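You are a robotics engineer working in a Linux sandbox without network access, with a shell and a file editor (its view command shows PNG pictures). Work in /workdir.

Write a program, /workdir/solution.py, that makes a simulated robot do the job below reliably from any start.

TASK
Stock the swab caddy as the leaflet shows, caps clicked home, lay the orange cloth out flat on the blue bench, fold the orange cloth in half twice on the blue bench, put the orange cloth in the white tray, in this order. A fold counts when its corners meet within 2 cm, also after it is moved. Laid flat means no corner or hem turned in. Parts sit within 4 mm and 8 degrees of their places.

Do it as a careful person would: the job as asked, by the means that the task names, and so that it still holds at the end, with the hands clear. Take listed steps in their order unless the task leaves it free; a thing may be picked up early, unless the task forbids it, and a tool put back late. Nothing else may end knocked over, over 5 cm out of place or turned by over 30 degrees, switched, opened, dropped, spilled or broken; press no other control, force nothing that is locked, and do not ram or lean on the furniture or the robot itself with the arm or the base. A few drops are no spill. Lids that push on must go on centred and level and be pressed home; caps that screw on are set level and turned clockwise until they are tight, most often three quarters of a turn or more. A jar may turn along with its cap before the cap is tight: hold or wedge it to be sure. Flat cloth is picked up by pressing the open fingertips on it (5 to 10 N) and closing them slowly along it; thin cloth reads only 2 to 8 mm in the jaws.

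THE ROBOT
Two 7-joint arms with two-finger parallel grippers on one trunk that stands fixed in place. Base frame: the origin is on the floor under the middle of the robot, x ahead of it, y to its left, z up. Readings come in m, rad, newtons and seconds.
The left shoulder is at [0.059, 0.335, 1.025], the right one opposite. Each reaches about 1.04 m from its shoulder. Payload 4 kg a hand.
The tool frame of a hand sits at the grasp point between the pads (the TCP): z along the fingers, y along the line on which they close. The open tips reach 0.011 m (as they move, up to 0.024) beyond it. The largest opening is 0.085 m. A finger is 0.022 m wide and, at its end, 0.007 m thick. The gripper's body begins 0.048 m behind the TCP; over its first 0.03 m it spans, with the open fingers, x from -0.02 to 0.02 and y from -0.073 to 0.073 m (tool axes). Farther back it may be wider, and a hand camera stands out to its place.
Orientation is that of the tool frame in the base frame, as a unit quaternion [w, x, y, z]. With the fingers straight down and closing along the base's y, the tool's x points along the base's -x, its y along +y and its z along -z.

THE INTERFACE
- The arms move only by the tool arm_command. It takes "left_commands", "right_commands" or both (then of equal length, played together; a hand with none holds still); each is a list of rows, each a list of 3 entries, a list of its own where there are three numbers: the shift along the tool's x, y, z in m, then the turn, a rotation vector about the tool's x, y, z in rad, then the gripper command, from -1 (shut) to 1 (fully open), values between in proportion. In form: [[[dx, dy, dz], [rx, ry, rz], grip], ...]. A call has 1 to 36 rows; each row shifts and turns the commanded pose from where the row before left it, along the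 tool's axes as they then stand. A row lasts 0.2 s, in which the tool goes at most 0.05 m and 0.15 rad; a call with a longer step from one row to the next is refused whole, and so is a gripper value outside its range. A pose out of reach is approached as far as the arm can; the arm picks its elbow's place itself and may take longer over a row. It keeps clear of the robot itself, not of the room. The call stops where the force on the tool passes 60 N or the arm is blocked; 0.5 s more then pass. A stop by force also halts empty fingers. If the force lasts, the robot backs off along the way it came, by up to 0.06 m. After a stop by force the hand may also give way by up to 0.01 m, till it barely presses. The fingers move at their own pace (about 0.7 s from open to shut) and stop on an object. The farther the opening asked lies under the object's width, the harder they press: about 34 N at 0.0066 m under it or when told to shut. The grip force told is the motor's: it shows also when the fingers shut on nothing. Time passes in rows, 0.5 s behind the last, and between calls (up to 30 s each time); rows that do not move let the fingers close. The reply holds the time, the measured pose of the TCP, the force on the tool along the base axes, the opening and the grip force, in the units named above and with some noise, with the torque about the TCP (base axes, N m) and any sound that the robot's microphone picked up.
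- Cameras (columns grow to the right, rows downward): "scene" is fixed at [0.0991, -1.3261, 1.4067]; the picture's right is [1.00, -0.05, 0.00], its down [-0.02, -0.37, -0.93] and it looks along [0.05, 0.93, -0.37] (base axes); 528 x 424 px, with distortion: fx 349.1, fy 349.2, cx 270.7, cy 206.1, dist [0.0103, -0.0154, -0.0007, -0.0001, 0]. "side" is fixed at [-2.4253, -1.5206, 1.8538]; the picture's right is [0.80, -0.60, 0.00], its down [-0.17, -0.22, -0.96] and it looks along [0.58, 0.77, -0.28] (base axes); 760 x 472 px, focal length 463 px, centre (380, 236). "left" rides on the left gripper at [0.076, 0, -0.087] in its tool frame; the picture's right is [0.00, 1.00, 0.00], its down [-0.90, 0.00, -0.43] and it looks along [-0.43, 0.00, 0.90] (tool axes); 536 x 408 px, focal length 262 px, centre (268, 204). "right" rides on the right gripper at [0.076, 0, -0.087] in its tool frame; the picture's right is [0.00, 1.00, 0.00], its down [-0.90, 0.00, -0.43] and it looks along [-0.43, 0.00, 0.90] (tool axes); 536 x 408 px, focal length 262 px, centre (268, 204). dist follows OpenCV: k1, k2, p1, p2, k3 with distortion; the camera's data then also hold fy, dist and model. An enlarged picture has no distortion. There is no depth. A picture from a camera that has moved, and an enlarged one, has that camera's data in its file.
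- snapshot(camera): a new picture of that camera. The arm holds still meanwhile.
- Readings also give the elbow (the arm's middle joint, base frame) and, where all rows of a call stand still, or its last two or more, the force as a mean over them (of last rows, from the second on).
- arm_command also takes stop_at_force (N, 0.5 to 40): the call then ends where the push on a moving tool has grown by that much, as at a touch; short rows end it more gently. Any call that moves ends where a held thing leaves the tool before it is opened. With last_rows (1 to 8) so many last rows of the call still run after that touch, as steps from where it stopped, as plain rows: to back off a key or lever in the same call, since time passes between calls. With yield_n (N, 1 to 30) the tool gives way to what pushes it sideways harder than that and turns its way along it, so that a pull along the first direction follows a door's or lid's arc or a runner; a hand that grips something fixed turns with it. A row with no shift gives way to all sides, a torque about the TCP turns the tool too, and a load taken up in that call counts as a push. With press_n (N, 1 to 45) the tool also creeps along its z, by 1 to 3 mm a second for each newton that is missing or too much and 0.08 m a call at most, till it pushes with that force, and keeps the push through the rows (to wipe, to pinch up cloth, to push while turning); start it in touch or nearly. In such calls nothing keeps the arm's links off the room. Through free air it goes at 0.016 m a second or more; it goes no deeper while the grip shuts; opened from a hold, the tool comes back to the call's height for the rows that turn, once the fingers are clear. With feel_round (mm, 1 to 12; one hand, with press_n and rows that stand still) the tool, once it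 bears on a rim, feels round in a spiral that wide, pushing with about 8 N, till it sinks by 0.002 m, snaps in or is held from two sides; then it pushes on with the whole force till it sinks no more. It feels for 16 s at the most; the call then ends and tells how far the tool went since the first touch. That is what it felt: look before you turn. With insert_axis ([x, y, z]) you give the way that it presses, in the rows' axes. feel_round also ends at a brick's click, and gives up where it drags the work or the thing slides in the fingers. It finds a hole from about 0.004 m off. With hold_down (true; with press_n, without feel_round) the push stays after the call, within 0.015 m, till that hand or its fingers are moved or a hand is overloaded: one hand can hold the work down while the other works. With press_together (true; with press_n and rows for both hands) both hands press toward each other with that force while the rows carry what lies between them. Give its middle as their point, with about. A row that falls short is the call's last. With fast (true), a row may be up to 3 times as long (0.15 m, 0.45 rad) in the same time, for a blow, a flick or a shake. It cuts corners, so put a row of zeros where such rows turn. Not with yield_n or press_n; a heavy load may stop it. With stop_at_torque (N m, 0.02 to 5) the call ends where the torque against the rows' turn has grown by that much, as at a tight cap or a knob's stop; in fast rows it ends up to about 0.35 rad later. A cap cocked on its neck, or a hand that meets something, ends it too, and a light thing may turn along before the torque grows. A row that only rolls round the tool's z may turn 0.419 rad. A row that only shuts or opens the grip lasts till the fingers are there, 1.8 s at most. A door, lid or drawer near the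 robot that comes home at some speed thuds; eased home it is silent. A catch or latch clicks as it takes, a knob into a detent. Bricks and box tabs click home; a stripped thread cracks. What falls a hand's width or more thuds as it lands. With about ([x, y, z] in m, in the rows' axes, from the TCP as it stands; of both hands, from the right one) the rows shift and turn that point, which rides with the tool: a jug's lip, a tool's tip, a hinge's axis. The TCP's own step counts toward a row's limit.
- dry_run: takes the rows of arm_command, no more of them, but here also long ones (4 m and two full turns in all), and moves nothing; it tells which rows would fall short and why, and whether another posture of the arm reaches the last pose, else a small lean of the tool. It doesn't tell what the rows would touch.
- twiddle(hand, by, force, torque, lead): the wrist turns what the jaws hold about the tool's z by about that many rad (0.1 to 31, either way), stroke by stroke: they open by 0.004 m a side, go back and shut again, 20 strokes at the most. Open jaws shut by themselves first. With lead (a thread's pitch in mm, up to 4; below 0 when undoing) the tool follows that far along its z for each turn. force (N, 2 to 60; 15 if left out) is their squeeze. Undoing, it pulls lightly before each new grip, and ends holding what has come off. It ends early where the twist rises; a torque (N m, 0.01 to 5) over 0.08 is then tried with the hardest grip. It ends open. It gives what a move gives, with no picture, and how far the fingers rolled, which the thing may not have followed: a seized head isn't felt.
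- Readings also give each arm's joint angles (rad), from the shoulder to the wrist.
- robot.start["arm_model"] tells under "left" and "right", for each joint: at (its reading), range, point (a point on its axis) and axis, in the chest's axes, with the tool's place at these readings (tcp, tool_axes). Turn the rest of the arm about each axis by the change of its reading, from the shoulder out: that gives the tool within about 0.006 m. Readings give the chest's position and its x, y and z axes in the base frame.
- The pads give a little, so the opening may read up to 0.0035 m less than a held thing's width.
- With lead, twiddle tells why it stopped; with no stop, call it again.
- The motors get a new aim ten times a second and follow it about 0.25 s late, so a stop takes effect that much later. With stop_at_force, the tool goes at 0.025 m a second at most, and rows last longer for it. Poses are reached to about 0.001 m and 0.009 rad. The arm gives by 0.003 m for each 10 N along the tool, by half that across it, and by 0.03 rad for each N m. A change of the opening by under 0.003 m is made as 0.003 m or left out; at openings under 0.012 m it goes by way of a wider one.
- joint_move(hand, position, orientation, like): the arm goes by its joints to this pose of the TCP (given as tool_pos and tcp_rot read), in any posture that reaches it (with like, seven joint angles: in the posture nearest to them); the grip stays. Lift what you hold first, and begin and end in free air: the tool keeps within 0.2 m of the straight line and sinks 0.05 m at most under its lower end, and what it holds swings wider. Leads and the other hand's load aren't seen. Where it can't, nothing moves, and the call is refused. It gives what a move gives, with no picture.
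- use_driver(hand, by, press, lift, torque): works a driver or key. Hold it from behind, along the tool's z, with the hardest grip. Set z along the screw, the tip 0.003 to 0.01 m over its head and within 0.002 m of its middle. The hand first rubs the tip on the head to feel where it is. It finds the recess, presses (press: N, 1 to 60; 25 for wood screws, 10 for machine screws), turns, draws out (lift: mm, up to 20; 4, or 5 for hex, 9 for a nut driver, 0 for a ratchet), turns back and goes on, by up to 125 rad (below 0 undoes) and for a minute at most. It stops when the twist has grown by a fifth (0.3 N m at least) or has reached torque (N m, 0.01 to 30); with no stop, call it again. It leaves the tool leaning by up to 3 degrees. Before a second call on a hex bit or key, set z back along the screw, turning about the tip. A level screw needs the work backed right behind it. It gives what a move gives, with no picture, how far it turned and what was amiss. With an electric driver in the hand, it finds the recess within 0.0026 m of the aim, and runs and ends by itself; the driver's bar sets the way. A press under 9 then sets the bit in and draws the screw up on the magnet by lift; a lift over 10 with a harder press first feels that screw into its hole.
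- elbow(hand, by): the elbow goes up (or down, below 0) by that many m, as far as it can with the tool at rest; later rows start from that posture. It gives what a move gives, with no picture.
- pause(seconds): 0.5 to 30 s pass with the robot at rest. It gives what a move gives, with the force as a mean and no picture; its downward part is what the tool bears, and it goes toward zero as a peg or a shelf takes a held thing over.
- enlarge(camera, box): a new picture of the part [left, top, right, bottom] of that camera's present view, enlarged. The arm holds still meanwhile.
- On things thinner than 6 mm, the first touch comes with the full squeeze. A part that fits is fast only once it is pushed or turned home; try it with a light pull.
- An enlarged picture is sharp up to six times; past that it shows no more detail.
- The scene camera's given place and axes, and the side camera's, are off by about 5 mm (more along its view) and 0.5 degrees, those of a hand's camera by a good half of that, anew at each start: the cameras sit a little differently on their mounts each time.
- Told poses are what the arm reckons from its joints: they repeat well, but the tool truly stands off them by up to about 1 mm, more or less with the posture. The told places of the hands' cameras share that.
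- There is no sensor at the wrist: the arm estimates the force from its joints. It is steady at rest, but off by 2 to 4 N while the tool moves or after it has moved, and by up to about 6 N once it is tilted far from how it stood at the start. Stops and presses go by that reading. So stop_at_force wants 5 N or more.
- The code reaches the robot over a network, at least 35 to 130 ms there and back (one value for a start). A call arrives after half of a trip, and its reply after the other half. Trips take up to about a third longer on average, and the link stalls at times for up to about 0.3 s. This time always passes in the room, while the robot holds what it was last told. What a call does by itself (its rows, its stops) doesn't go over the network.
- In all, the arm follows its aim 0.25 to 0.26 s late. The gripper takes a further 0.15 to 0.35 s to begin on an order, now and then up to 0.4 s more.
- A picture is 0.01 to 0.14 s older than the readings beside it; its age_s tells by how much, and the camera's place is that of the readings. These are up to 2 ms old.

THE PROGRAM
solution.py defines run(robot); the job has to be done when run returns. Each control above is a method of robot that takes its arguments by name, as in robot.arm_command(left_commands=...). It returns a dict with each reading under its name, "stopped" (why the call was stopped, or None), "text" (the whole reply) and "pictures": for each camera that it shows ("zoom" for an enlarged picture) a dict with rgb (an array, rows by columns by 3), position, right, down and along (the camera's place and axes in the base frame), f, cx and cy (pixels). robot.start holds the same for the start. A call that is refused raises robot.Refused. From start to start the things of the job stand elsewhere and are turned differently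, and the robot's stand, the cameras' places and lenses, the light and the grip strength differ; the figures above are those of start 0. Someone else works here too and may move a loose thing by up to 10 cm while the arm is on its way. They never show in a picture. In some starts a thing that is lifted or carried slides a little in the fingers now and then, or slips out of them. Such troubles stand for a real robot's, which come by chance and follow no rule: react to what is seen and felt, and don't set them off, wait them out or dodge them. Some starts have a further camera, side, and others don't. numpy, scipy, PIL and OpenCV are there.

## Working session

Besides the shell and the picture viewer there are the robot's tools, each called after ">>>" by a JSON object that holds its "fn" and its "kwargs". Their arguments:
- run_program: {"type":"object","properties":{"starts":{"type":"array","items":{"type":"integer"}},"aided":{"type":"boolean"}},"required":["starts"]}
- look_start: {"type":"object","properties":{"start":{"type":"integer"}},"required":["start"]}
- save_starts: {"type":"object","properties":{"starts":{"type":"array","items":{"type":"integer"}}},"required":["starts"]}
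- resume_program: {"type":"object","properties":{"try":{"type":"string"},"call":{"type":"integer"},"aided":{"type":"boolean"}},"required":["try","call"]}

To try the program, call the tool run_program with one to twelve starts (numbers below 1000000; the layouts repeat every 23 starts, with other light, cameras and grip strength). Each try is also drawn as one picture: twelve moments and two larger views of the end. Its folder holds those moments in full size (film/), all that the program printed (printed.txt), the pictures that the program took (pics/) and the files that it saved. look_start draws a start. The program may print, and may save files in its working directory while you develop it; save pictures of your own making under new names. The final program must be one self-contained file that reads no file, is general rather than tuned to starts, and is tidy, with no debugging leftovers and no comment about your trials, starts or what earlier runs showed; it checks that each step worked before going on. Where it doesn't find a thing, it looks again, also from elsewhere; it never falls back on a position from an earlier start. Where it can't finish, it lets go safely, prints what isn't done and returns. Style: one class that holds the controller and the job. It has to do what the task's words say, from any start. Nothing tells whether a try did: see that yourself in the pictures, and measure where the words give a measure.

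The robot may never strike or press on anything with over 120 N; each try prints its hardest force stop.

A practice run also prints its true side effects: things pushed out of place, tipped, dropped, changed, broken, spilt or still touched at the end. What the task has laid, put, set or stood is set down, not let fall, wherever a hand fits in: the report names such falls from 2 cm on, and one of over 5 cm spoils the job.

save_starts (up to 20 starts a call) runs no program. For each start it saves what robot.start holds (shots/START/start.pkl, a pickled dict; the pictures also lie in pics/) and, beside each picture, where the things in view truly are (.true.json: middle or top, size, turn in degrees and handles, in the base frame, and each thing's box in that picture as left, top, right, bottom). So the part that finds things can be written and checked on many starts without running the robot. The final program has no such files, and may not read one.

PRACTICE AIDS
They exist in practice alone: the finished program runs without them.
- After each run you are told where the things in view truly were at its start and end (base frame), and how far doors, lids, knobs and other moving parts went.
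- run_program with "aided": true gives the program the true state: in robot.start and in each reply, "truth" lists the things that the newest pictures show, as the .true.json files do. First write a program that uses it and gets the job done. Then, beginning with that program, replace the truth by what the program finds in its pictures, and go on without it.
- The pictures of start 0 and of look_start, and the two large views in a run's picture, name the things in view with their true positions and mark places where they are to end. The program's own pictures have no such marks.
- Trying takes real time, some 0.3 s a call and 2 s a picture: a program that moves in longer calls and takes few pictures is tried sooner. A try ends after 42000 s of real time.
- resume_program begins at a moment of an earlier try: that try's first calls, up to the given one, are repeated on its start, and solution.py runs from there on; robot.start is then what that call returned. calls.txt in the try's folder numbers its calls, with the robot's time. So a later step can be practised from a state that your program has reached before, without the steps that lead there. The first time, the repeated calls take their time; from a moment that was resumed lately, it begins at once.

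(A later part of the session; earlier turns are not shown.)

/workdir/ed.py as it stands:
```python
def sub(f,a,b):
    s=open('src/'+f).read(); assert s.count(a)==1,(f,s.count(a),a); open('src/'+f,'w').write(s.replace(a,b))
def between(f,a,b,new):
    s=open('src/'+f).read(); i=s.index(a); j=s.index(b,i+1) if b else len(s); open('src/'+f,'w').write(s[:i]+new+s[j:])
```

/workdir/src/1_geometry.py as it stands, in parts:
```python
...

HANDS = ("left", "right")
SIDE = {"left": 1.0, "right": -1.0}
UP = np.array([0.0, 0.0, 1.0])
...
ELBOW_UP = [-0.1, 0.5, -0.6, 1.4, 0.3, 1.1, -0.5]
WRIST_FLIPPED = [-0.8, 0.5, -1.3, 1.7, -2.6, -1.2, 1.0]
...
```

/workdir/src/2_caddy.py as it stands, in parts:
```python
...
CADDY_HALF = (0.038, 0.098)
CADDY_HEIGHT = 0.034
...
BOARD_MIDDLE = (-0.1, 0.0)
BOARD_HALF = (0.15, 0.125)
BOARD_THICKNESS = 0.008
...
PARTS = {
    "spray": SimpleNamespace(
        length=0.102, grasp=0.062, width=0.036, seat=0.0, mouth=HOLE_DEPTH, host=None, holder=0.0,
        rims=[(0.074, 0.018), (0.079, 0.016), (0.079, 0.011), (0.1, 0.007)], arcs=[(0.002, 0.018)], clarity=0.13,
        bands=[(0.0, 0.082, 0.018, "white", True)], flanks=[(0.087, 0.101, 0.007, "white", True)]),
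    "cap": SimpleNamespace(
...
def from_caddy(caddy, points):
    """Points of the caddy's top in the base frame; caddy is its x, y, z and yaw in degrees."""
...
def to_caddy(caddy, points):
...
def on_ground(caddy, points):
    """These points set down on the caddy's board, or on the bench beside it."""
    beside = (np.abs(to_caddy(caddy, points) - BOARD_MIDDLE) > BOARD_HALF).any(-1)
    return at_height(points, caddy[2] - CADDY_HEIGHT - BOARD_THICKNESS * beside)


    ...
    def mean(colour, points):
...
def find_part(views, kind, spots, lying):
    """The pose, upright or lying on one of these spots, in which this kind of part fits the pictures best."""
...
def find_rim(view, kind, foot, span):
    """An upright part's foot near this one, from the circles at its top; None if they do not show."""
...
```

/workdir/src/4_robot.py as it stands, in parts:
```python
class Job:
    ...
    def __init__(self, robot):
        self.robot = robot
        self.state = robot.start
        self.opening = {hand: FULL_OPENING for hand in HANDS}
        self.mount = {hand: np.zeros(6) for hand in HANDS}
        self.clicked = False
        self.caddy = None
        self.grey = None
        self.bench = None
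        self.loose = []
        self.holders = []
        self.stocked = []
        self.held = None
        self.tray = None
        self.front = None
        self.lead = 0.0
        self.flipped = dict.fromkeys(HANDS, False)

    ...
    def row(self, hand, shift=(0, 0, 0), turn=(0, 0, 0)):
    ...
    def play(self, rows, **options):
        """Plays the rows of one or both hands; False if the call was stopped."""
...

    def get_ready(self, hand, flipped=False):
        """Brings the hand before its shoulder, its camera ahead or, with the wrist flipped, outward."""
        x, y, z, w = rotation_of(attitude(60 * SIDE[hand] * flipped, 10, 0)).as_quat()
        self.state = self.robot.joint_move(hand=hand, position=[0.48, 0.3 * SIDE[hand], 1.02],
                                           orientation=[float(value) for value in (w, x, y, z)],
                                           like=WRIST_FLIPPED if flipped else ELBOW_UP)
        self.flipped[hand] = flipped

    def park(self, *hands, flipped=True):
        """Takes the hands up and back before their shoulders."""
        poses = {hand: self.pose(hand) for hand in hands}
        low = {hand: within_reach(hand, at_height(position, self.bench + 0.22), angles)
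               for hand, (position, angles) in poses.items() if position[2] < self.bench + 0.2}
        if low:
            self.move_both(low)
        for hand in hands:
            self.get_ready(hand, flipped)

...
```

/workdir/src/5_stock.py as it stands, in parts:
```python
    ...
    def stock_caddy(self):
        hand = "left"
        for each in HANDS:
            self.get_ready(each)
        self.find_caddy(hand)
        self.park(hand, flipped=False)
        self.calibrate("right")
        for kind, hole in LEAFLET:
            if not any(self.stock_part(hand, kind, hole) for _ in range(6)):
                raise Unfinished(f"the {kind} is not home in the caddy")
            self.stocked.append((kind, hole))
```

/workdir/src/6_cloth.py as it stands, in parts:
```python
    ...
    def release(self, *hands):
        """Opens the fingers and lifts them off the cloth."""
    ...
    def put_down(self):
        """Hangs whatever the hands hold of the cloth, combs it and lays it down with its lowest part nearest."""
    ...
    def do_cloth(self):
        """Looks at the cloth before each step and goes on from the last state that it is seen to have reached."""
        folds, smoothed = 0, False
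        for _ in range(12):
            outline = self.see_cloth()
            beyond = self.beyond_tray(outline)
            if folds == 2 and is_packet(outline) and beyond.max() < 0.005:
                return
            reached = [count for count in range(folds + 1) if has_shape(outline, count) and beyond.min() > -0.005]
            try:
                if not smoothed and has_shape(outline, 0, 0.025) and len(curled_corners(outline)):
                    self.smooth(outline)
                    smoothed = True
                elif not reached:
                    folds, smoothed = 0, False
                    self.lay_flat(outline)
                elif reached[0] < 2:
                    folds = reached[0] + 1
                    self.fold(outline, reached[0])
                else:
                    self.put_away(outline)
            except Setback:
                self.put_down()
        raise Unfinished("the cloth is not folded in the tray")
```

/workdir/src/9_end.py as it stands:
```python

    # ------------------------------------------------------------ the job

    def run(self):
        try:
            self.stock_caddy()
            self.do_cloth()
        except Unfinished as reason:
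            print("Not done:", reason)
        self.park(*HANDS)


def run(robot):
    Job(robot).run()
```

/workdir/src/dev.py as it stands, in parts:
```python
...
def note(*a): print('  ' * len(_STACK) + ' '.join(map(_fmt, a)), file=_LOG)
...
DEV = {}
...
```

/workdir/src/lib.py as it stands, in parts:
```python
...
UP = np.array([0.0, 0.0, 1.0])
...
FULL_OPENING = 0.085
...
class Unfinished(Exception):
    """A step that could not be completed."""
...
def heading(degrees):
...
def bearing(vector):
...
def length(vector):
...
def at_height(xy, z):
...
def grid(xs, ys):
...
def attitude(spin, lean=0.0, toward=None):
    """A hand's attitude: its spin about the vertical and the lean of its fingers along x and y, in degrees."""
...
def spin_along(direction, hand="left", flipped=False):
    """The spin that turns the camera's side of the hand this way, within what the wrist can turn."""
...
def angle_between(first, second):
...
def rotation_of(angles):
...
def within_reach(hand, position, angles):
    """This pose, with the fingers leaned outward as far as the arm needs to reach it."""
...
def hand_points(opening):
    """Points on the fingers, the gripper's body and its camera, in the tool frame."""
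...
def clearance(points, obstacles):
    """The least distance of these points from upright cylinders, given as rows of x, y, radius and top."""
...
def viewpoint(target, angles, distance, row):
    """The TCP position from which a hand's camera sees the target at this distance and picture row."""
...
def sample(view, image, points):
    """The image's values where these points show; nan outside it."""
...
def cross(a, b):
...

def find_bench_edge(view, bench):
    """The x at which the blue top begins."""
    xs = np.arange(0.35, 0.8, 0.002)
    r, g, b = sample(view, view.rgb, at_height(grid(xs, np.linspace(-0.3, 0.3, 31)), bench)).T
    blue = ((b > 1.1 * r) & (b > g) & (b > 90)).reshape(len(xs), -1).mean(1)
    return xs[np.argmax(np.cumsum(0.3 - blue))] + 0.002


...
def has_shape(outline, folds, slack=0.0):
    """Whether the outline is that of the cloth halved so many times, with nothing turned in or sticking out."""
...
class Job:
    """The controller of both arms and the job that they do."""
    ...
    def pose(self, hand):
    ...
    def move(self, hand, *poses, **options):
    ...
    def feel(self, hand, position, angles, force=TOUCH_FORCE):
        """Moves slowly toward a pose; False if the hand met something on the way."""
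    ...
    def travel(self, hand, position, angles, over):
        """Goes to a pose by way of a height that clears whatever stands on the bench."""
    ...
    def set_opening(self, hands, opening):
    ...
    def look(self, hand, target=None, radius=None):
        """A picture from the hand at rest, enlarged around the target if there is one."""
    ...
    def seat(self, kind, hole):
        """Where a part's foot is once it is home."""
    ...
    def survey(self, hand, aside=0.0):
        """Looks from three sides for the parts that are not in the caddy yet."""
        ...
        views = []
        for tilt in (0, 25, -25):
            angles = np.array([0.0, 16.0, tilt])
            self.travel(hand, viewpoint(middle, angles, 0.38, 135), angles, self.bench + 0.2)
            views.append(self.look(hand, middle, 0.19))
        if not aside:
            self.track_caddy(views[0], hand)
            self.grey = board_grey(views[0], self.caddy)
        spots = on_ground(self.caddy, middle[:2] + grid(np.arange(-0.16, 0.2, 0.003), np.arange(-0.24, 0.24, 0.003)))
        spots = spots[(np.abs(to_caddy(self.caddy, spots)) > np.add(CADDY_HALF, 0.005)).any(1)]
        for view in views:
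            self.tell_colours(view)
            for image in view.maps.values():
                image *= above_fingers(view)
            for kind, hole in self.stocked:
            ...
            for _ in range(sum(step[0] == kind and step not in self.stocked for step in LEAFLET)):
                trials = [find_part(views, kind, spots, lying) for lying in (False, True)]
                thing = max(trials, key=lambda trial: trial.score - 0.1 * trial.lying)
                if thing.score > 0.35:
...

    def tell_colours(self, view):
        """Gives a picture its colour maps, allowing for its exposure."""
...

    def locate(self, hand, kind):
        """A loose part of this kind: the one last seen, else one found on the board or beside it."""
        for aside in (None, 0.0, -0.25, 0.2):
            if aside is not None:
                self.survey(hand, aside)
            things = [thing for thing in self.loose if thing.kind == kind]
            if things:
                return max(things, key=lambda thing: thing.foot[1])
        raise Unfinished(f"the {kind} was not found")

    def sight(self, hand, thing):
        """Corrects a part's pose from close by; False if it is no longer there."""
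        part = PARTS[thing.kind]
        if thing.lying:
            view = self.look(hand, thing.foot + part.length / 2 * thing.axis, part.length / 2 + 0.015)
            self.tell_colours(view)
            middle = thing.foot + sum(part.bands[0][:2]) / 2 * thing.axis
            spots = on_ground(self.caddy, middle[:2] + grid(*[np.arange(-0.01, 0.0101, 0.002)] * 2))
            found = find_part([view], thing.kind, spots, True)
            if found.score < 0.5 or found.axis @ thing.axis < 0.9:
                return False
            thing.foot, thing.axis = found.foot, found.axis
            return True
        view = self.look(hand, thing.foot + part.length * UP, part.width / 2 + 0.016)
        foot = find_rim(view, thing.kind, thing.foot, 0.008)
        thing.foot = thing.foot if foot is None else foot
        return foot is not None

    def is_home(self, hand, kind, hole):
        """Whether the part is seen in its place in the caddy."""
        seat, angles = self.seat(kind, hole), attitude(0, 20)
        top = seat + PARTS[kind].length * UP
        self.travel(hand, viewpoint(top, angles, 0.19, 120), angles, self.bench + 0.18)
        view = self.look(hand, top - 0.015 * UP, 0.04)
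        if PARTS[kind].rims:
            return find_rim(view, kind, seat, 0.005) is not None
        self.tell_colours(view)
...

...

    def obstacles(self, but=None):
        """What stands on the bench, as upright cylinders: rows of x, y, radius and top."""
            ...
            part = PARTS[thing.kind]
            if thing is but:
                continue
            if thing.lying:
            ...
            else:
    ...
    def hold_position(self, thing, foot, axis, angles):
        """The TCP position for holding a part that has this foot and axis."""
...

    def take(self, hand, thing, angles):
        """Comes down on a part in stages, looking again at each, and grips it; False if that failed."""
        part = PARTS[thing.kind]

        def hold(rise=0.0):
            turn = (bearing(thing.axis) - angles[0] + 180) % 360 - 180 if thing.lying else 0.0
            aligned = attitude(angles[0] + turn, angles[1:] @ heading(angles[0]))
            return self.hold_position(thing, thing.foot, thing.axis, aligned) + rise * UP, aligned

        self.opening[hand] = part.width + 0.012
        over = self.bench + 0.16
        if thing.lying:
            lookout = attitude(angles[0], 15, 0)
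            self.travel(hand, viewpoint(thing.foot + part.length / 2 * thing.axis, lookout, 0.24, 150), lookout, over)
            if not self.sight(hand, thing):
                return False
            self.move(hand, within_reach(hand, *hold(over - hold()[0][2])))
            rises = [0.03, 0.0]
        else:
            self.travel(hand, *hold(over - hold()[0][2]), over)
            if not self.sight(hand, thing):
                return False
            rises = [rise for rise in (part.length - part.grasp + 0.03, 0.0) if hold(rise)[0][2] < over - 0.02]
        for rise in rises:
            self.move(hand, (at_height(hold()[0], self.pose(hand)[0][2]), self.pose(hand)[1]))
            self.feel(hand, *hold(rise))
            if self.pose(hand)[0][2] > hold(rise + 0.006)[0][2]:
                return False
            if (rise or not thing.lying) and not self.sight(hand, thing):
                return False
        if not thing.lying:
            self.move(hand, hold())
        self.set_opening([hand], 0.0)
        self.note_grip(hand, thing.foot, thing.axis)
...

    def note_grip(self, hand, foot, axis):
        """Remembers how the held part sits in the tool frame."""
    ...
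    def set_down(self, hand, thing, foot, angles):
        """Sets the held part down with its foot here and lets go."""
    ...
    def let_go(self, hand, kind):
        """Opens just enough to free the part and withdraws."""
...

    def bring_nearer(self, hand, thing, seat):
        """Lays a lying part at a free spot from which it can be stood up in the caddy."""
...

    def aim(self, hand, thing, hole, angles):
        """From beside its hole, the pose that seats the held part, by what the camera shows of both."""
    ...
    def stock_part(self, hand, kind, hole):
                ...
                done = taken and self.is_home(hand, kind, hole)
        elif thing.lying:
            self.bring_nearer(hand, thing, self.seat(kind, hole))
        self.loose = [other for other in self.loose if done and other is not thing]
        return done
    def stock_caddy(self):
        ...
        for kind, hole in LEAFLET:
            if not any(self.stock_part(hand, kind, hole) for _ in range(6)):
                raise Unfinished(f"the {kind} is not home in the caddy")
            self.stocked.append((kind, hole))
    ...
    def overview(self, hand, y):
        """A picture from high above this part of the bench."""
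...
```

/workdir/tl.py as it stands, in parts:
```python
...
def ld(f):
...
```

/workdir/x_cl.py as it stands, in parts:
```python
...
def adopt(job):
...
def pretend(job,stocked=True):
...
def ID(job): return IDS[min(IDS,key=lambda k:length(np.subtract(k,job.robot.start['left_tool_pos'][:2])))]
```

View /workdir/v/m.png

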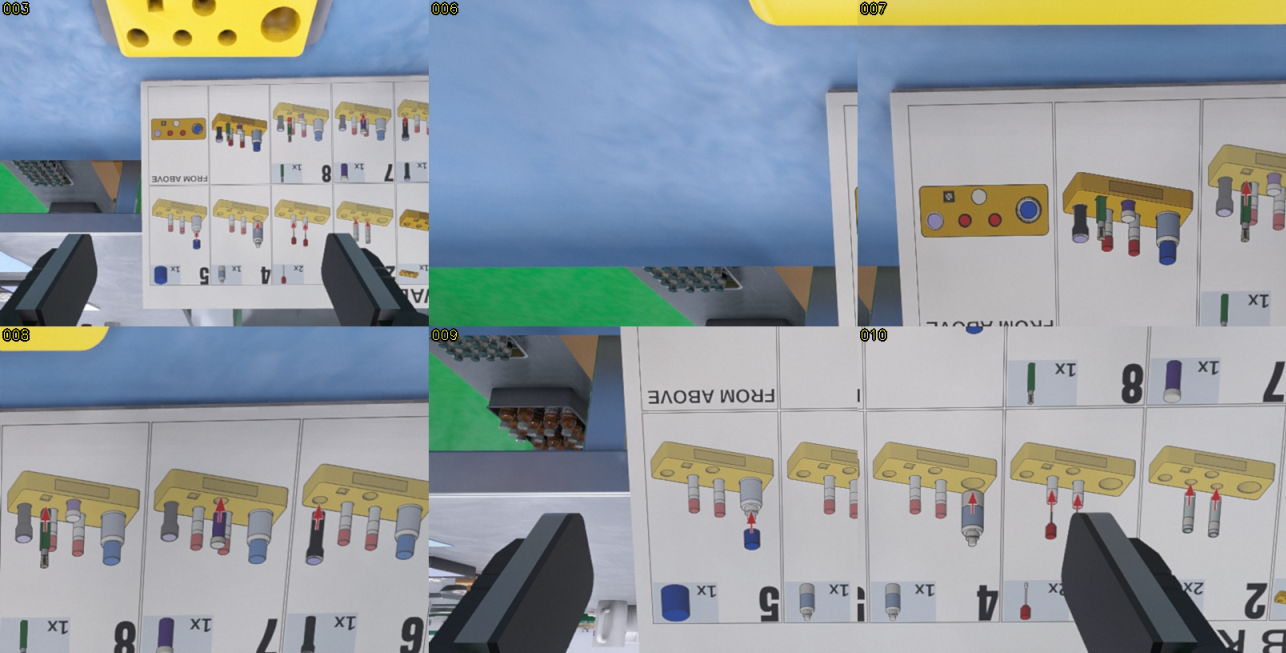

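```bash
cd /workdir && grep -l "Refused" runs/*/log.txt | tr '\n' ' '; grep -h "Refused" runs/*/log.txt | cut -c1-220 | sort | uniq -c | head; python3 - <<'E'
from ed import *
sub('2_caddy.py','''    """These points set down on the caddy's board, or on the bench beside it."""
    beside = (np.abs(to_caddy(caddy, points) - BOARD_MIDDLE) > BOARD_HALF).any(-1)
    return at_height(points, caddy[2] - CADDY_HEIGHT - BOARD_THICKNESS * beside)
''','''    """These points set down on the caddy, on its board or on the bench."""
    local = to_caddy(caddy, points)
    off_caddy, off_board = (np.abs(local) > CADDY_HALF).any(-1), (np.abs(local - BOARD_MIDDLE) > BOARD_HALF).any(-1)
    return at_height(points, caddy[2] - CADDY_HEIGHT * off_caddy - BOARD_THICKNESS * off_board)
''')
sub('3_cloth.py','''def find_bench_edge(view, bench):
    """The x at which the blue top begins."""
    xs = np.arange(0.35, 0.8, 0.002)
    r, g, b = sample(view, view.rgb, at_height(grid(xs, np.linspace(-0.3, 0.3, 31)), bench)).T
    blue = ((b > 1.1 * r) & (b > g) & (b > 90)).reshape(len(xs), -1).mean(1)
''','''def shows_bench(view, points):
    r, g, b = np.moveaxis(sample(view, view.rgb, points), -1, 0)
    return (b > 1.1 * r) & (b > g) & (b > 90)


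def find_bench_edge(view, bench):
    """The x at which the blue top begins."""
    xs = np.arange(0.35, 0.8, 0.002)
    blue = shows_bench(view, at_height(grid(xs, np.linspace(-0.3, 0.3, 31)), bench)).reshape(len(xs), -1).mean(1)
''')
sub('5_stock.py','''        spots = on_ground(self.caddy, middle[:2] + grid(np.arange(-0.16, 0.2, 0.003), np.arange(-0.24, 0.24, 0.003)))
        spots = spots[(np.abs(to_caddy(self.caddy, spots)) > np.add(CADDY_HALF, 0.005)).any(1)]
''','''        spots = on_ground(self.caddy, middle[:2] + grid(np.arange(-0.16, 0.22, 0.003), np.arange(-0.26, 0.26, 0.003)))
        beside_caddy = spots[(np.abs(to_caddy(self.caddy, spots)) > np.add(CADDY_HALF, 0.005)).any(1)]
''')
sub('5_stock.py','''                trials = [find_part(views, kind, spots, lying) for lying in (False, True)]
''','''                trials = find_part(views, kind, beside_caddy, False), find_part(views, kind, spots, True)
''')
between('5_stock.py','    def locate(self','    def is_home','''    def locate(self, hand, kind):
        """A loose part of this kind: the one last seen, else one found on the board or beside it."""
        for aside in (None, 0.0, -0.25, 0.2):
            if aside is not None:
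                self.survey(hand, aside)
            things = [thing for thing in self.loose if thing.kind == kind]
            for thing in sorted(things, key=lambda thing: thing.lying - thing.foot[1]):
                if not thing.lying or self.inspect(hand, thing):
                    return thing
        raise Unfinished(f"the {kind} was not found")

    def inspect(self, hand, thing):
        """Looks at a lying part from straight above; False if it is not there."""
        middle, angles = thing.foot + PARTS[thing.kind].length / 2 * thing.axis, attitude(0, 15)
        self.opening[hand] = FULL_OPENING
        self.travel(hand, *within_reach(hand, viewpoint(middle, angles, 0.26, 150), angles), self.bench + 0.16)
        return self.sight(hand, thing)

    def sight(self, hand, thing):
        """Corrects a part's pose from close by; False if it is no longer there."""
        part = PARTS[thing.kind]
        if thing.lying:
            middle = thing.foot + sum(part.bands[0][:2]) / 2 * thing.axis
            view = self.look(hand, middle, length(middle - thing.foot) + 0.03)
            self.tell_colours(view)
            spots = on_ground(self.caddy, middle[:2] + grid(*[np.arange(-0.014, 0.0141, 0.002)] * 2))
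            found = find_part([view], thing.kind, spots, True)
            if found.score > 0.45:
                thing.foot, thing.axis = found.foot, found.axis
            return found.score > 0.45
        view = self.look(hand, thing.foot + part.length * UP, part.width / 2 + 0.016)
        foot = find_rim(view, thing.kind, thing.foot, 0.008)
        thing.foot = thing.foot if foot is None else foot
        return foot is not None

''')
sub('5_stock.py','''    def obstacles(self, but=None):''','''    def obstacles(self, *but):''')
sub('5_stock.py','''            if thing is but:
''','''            if any(thing is other for other in but):
''')
between('5_stock.py','    def take(self','    def note_grip','''    def take(self, hand, thing, angles):
        """Comes down on a part in stages, looking again at each, and grips it; False if that failed."""
        part = PARTS[thing.kind]

        def hold(rise=0.0):
            turn = angle_between(heading(angles[0]), thing.axis) if thing.lying else 0.0
            aligned = attitude(angles[0] + turn, angles[1:] @ heading(angles[0]))
            return self.hold_position(thing, thing.foot, thing.axis, aligned) + rise * UP, aligned

        self.opening[hand] = part.width + 0.012
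        over = self.bench + 0.16
        self.travel(hand, *within_reach(hand, *hold(over - hold()[0][2])), over)
        if not thing.lying and not self.sight(hand, thing):
            return False
        for rise in (0.03 + (part.length - part.grasp) * (not thing.lying), 0.0):
            if hold(rise)[0][2] > over - 0.02:
                continue
            self.move(hand, (at_height(hold()[0], self.pose(hand)[0][2]), self.pose(hand)[1]))
            self.feel(hand, *hold(rise))
            if self.pose(hand)[0][2] > hold(rise + 0.006)[0][2]:
                return False
            if (rise or not thing.lying) and not (self.sight(hand, thing) and abs(hold()[1][0] - angles[0]) < 25):
                return False
        if not thing.lying:
            self.move(hand, hold())
        self.set_opening([hand], 0.0)
        self.note_grip(hand, thing.foot, thing.axis)
        return self.holds(hand, thing.kind)

    def holds(self, hand, kind):
        return -0.007 < self.state[hand + "_opening"] - PARTS[kind].width < 0.003

''')
between('5_stock.py','    def bring_nearer','    def aim(','''    def best_hold(self, hand, thing, obstacles):
        """The most room that a hold of the part has where it is, and the hand's attitude for that hold."""
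        if thing.lying:
            holds = [attitude(spin_along(thing.axis), lean) for lean in (0, -10, 10, -20, 20, -30, 30, -40, 40)]
        else:
            holds = [attitude(spin, lean) for lean in (20, 35) for spin in sorted(range(-90, 91, 15), key=abs)]
        opening = PARTS[thing.kind].width + 0.012
        return max(((self.room(hand, thing, thing.foot, thing.axis, angles, opening, obstacles), angles)
                    for angles in holds), key=lambda hold: hold[0])

    def move_aside(self, hand, thing, angles):
        """Takes a part and sets it down on the bare bench, a lying one turned so that it can be stood up from there."""
        part, obstacles = PARTS[thing.kind], self.obstacles(thing)
        view, slant = self.overview(hand, self.caddy[1]), angles[1:] @ heading(angles[0])
        spots = on_ground(self.caddy, from_caddy(self.caddy, grid(np.arange(-0.22, -0.05, 0.02), [-0.2, 0.19, 0.22])))
        for spot in spots[np.argsort(length(spots - thing.foot))]:
            around = spot + at_height(0.06 * heading(np.arange(0, 360, 15)), 0.0)
            if shows_bench(view, around).mean() < 0.95 or clearance(spot[None], obstacles[1:]) < 0.075:
                continue
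            for spin in (-180, 0, -90, 90) if thing.lying else (0,):
                axis = at_height(heading(spin), 0.0) if thing.lying else UP
                foot = spot + thing.lying * (part.width / 2 * UP - part.grasp * axis)
                if all(self.room(hand, thing, foot, axis, attitude(spin, lean), part.width + 0.012, obstacles) > -2
                       for lean in (slant, -30 if thing.lying else 20)):
                    if self.take(hand, thing, angles):
                        return self.set_down(hand, thing, foot, attitude(spin, slant))
                    return self.let_go(hand, thing.kind)
        raise Unfinished(f"there is no room to set the {thing.kind} down")

    def draw_clear(self, hand, thing):
        """Presses the shut fingertips on a lying part that is hemmed in and draws it toward the open."""
        def freedom(shift):
            feet = [thing.foot + share * (shift + (shift @ thing.axis) * thing.axis) / 2 for share in (0.3, 1.0)]
            ways = [clearance(foot + np.outer(np.linspace(0, part.length, 12), thing.axis), obstacles[1:]) for foot in feet]
            return sum(ways) + clearance(feet[1][None] + part.grasp * thing.axis, obstacles[1:])

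        def room(angles):
            return min(clearance(rotation_of(angles).apply(hand_points(0.0)) + position, obstacles)
                       for position, angles in (fingertips_at(spot, angles) for spot in (top, top + shift)))

        part, obstacles = PARTS[thing.kind], self.obstacles(thing)
        shift = max(at_height(0.032 * heading(np.arange(0, 360, 20)), 0.0), key=freedom)
        top = thing.foot + part.grasp * thing.axis + part.width / 2 * UP - (shift - (shift @ thing.axis) * thing.axis) / 5
        spins = (bearing(np.cross(thing.axis, UP)) + np.array([0, 30, -30, 60, -60, 90]) + 90) % 180 - 90
        angles = max((within_reach(hand, top + 0.03 * UP, attitude(spin))[1] for spin in spins),
                     key=lambda angles: min(room(angles), 0.003))
        self.opening[hand] = 0.0
        self.travel(hand, *fingertips_at(top + 0.04 * UP, angles), self.bench + 0.16)
        if not self.feel(hand, *fingertips_at(top - 0.006 * UP, angles)):
            self.shift(hand, shift, step=0.004)
        self.shift(hand, 0.015 * UP, step=0.005)
        self.move(hand, within_reach(hand, at_height(self.pose(hand)[0], self.bench + 0.18), angles))

    def make_room(self, hand, thing):
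        """Moves a part that cannot be stocked from where it is or, if it is hemmed in, what is most in the way."""
        room = self.best_hold(hand, thing, self.obstacles(thing))[0]
        gains = [(self.best_hold(hand, thing, self.obstacles(thing, other))[0] - room, other) for other in self.loose
                 if other.lying or not PARTS[other.kind].holder]
        for other in [thing] + [other for gain, other in sorted(gains, key=lambda pair: -pair[0]) if gain > 1]:
            room, angles = self.best_hold(hand, other, self.obstacles(other))
            if room > -4:
                return self.move_aside(hand, other, angles)
        if thing.lying:
            self.draw_clear(hand, thing)

''')
sub('5_stock.py','''        elif thing.lying:
            self.bring_nearer(hand, thing, self.seat(kind, hole))
''','''        else:
            self.make_room(hand, thing)
''')
sub('5_stock.py','for _ in range(6)):\n                raise Unfinished(f"the {kind} is not home','for _ in range(10)):\n                raise Unfinished(f"the {kind} is not home')
E
./build.sh && cat > t.py <<'E'
from tl import *
import lib
class R: start={}
for pat,kind in (('runs/065_start18/*survey.pkl','swab'),('runs/023_start17/*survey.pkl','tube'),('runs/023_start20/*survey.pkl','swab')):
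    Ds=[ld(g) for g in sorted(glob.glob(pat))[-3:]]; job=Job(R); vars(job).update(Ds[-1]['job']); views=[D['view'] for D in Ds]
    it=iter(views); job.look=lambda *a:next(it); job.travel=lambda *a:0; job.track_caddy=lambda *a:0
    t=time.time(); job.survey('left'); print(pat,round(time.time()-t,1))
    for th in job.loose: print('  ',th.kind,np.round(1000*(th.foot+PARTS[th.kind].length/2*th.axis)),th.lying and round(bearing(th.axis)),round(th.score,2), np.round(job.best_hold('left',th,job.obstacles(th))[0],1))
    print([(t['centre'],t['yaw']) for t in Ds[-1]['truth'] if t.get('tilt',0)>45])
    ths=[t for t in job.loose if t.kind==kind and t.lying]
    if ths:
        job.move_aside=lambda h,o,a:print('aside',o.kind,a); job.draw_clear=lambda h,o:print('draw',o.kind)
        t=time.time(); job.make_room('left',ths[0]); print(round(time.time()-t,1))
        job.loose=[t for t in job.loose if t.kind!='torch']; job.make_room('left',ths[0])
E
python3 t.py
```

```text
1608 solution.py
runs/065_start18/*survey.pkl 0.8
   spray [686. 371. 799.] False 0.72 0.0
   cap [685. 308. 762.] False 0.85 -1.0
   brush [690. 186. 754.] 1 0.84 -10.6
   swab [655. 198. 757.] 12 0.53 -7.4
   vial [733. 328. 776.] False 0.73 0.0
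   torch [686. 247. 790.] False 0.59 0.0
[([0.69, 0.187, 0.754], -89.0), ([0.658, 0.199, 0.757], 101.0)]
draw swab
0.1
draw swab
runs/023_start17/*survey.pkl 1.0
   spray [686. 375. 799.] False 0.83 0.0
   cap [683. 314. 762.] False 0.89 -5.1
   brush [688. 189. 754.] 0 0.9 -5.6
   swab [599. 256. 786.] False 0.97 0.0
   swab [603. 203. 786.] False 0.97 0.0
   vial [734. 330. 776.] False 0.79 0.0
   torch [684. 250. 790.] False 0.61 0.0
   tube [709. 268. 756.] -87 0.6 -13.7
[([0.708, 0.268, 0.757], 3.0), ([0.689, 0.19, 0.754], -90.0)]
aside torch [ 0. 20.  0.]
0.1
aside tube [-86.6   0.   -0. ]
runs/023_start20/*survey.pkl 0.8
   brush [691. 188. 755.] 0 0.99 -3.7
   torch [687. 247. 791.] False 0.66 0.0
[([0.69, 0.188, 0.754], -90.0), ([0.869, 0.294, 0.749], 7.0)]
```

```bash
cd /workdir && python3 - <<'E'
from ed import *
open('src/9_end.py','w').write('''
    # ------------------------------------------------------------ the job

    def give_up(self):
        """Sets down whatever the hands still hold."""
        self.put_down()
        for hand in HANDS:
            if self.opening[hand] == 0 and self.state[hand + "_opening"] > 0.005:
                position, angles = self.pose(hand)
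                self.feel(hand, at_height(position, self.bench), angles)
                self.release(hand)

    def run(self):
        try:
            self.stock_caddy()
            self.do_cloth()
        except (Unfinished, self.robot.Refused) as reason:
            print(f"Not done: {', '.join(STEPS[self.steps_done:])} ({reason})")
            self.give_up()
        if self.bench is not None:
            self.park(*HANDS)


def run(robot):
    Job(robot).run()
''')
sub('1_geometry.py','''HANDS = ("left", "right")
''','''STEPS = ("stock the swab caddy", "lay the cloth flat", "fold it once", "fold it again", "put it in the tray")
HANDS = ("left", "right")
''')
sub('4_robot.py','''        self.clicked = False
        self.caddy''','''        self.steps_done = 0
        self.clicked = False
        self.caddy''')
between('4_robot.py','    def get_ready','    def park','''    def get_ready(self, hand, flipped=False):
        """Brings the hand before its shoulder, its camera ahead or, with the wrist flipped, outward."""
        position, angles = [0.48, 0.3 * SIDE[hand], 1.02], attitude(60 * SIDE[hand] * flipped, 10, 0)
        x, y, z, w = rotation_of(angles).as_quat().tolist()
        for _ in range(2):
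            try:
                self.state = self.robot.joint_move(hand=hand, position=position, orientation=[w, x, y, z],
                                                   like=WRIST_FLIPPED if flipped else ELBOW_UP)
                self.flipped[hand] = flipped
                return
            except self.robot.Refused:
                self.move(hand, (position + 0.05 * UP, angles))

''')
sub('5_stock.py','''            self.stocked.append((kind, hole))
''','''            self.stocked.append((kind, hole))
        self.steps_done = 1
''')
sub('6_cloth.py','''            reached = [count for count in range(folds + 1) if has_shape(outline, count) and beyond.min() > -0.005]
''','''            reached = [count for count in range(folds + 1) if has_shape(outline, count) and beyond.min() > -0.005]
            self.steps_done = 2 + min(reached, default=-1)
''')
E
cat > x1.py <<'E'
DROPS={0:{'tube':0.4,'torch':0.5},1:{'swab':0.55,'vial':0.5},2:{'spray':0.3,'brush':0.5},3:{'cap':0.4,'swab':0.25},4:{'tube':0.7,'vial':0.2},6:{'swab':0.8,'torch':0.2}}
_carry=Job.carry
def carry(job,hand,thing,foot,angles):
    share=DROPS.get(ID(job),{}).pop(thing.kind,None)
    if share is None: return _carry(job,hand,thing,foot,angles)
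    here,now=job.pose(hand); position=foot-rotation_of(angles).apply(job.held[0]); z=max(here[2]+0.07,position[2])
    job.move(hand,(at_height(here,z),now),(at_height(here+share*(position-here),z),now+share*(angles-now)),step=0.025)
    job.opening[hand]=PARTS[thing.kind].width+0.006; job.play({hand:[job.row(hand)]*4}); job.set_opening([hand],0.0)
    note('NOTE dropped',thing.kind)
    return False
Job.carry=carry
def after_survey(r,job,*a):
    for t in job.robot.truth or []:
        if t.get('tilt',0)>20: note('TRUE lying',t['name'],t['centre'],t['yaw'],t['tilt'])
    for th in job.loose:
        if th.lying: note('NOTE found',th.kind,th.foot+PARTS[th.kind].length/2*th.axis,round(bearing(th.axis)),th.score)
def main(job):
    if ID(job) in DROPS: job.stock_caddy(); job.park(*HANDS)
    else: pretend(job,False); adopt(job); job.do_cloth(); job.park(*HANDS)
DEV.update(main=main,after_survey=after_survey); DEV['quiet']|={'best_hold','is_free'}
E
./build.sh dev "x_cl.py x1.py"
```

```text
1741 solution.py
```

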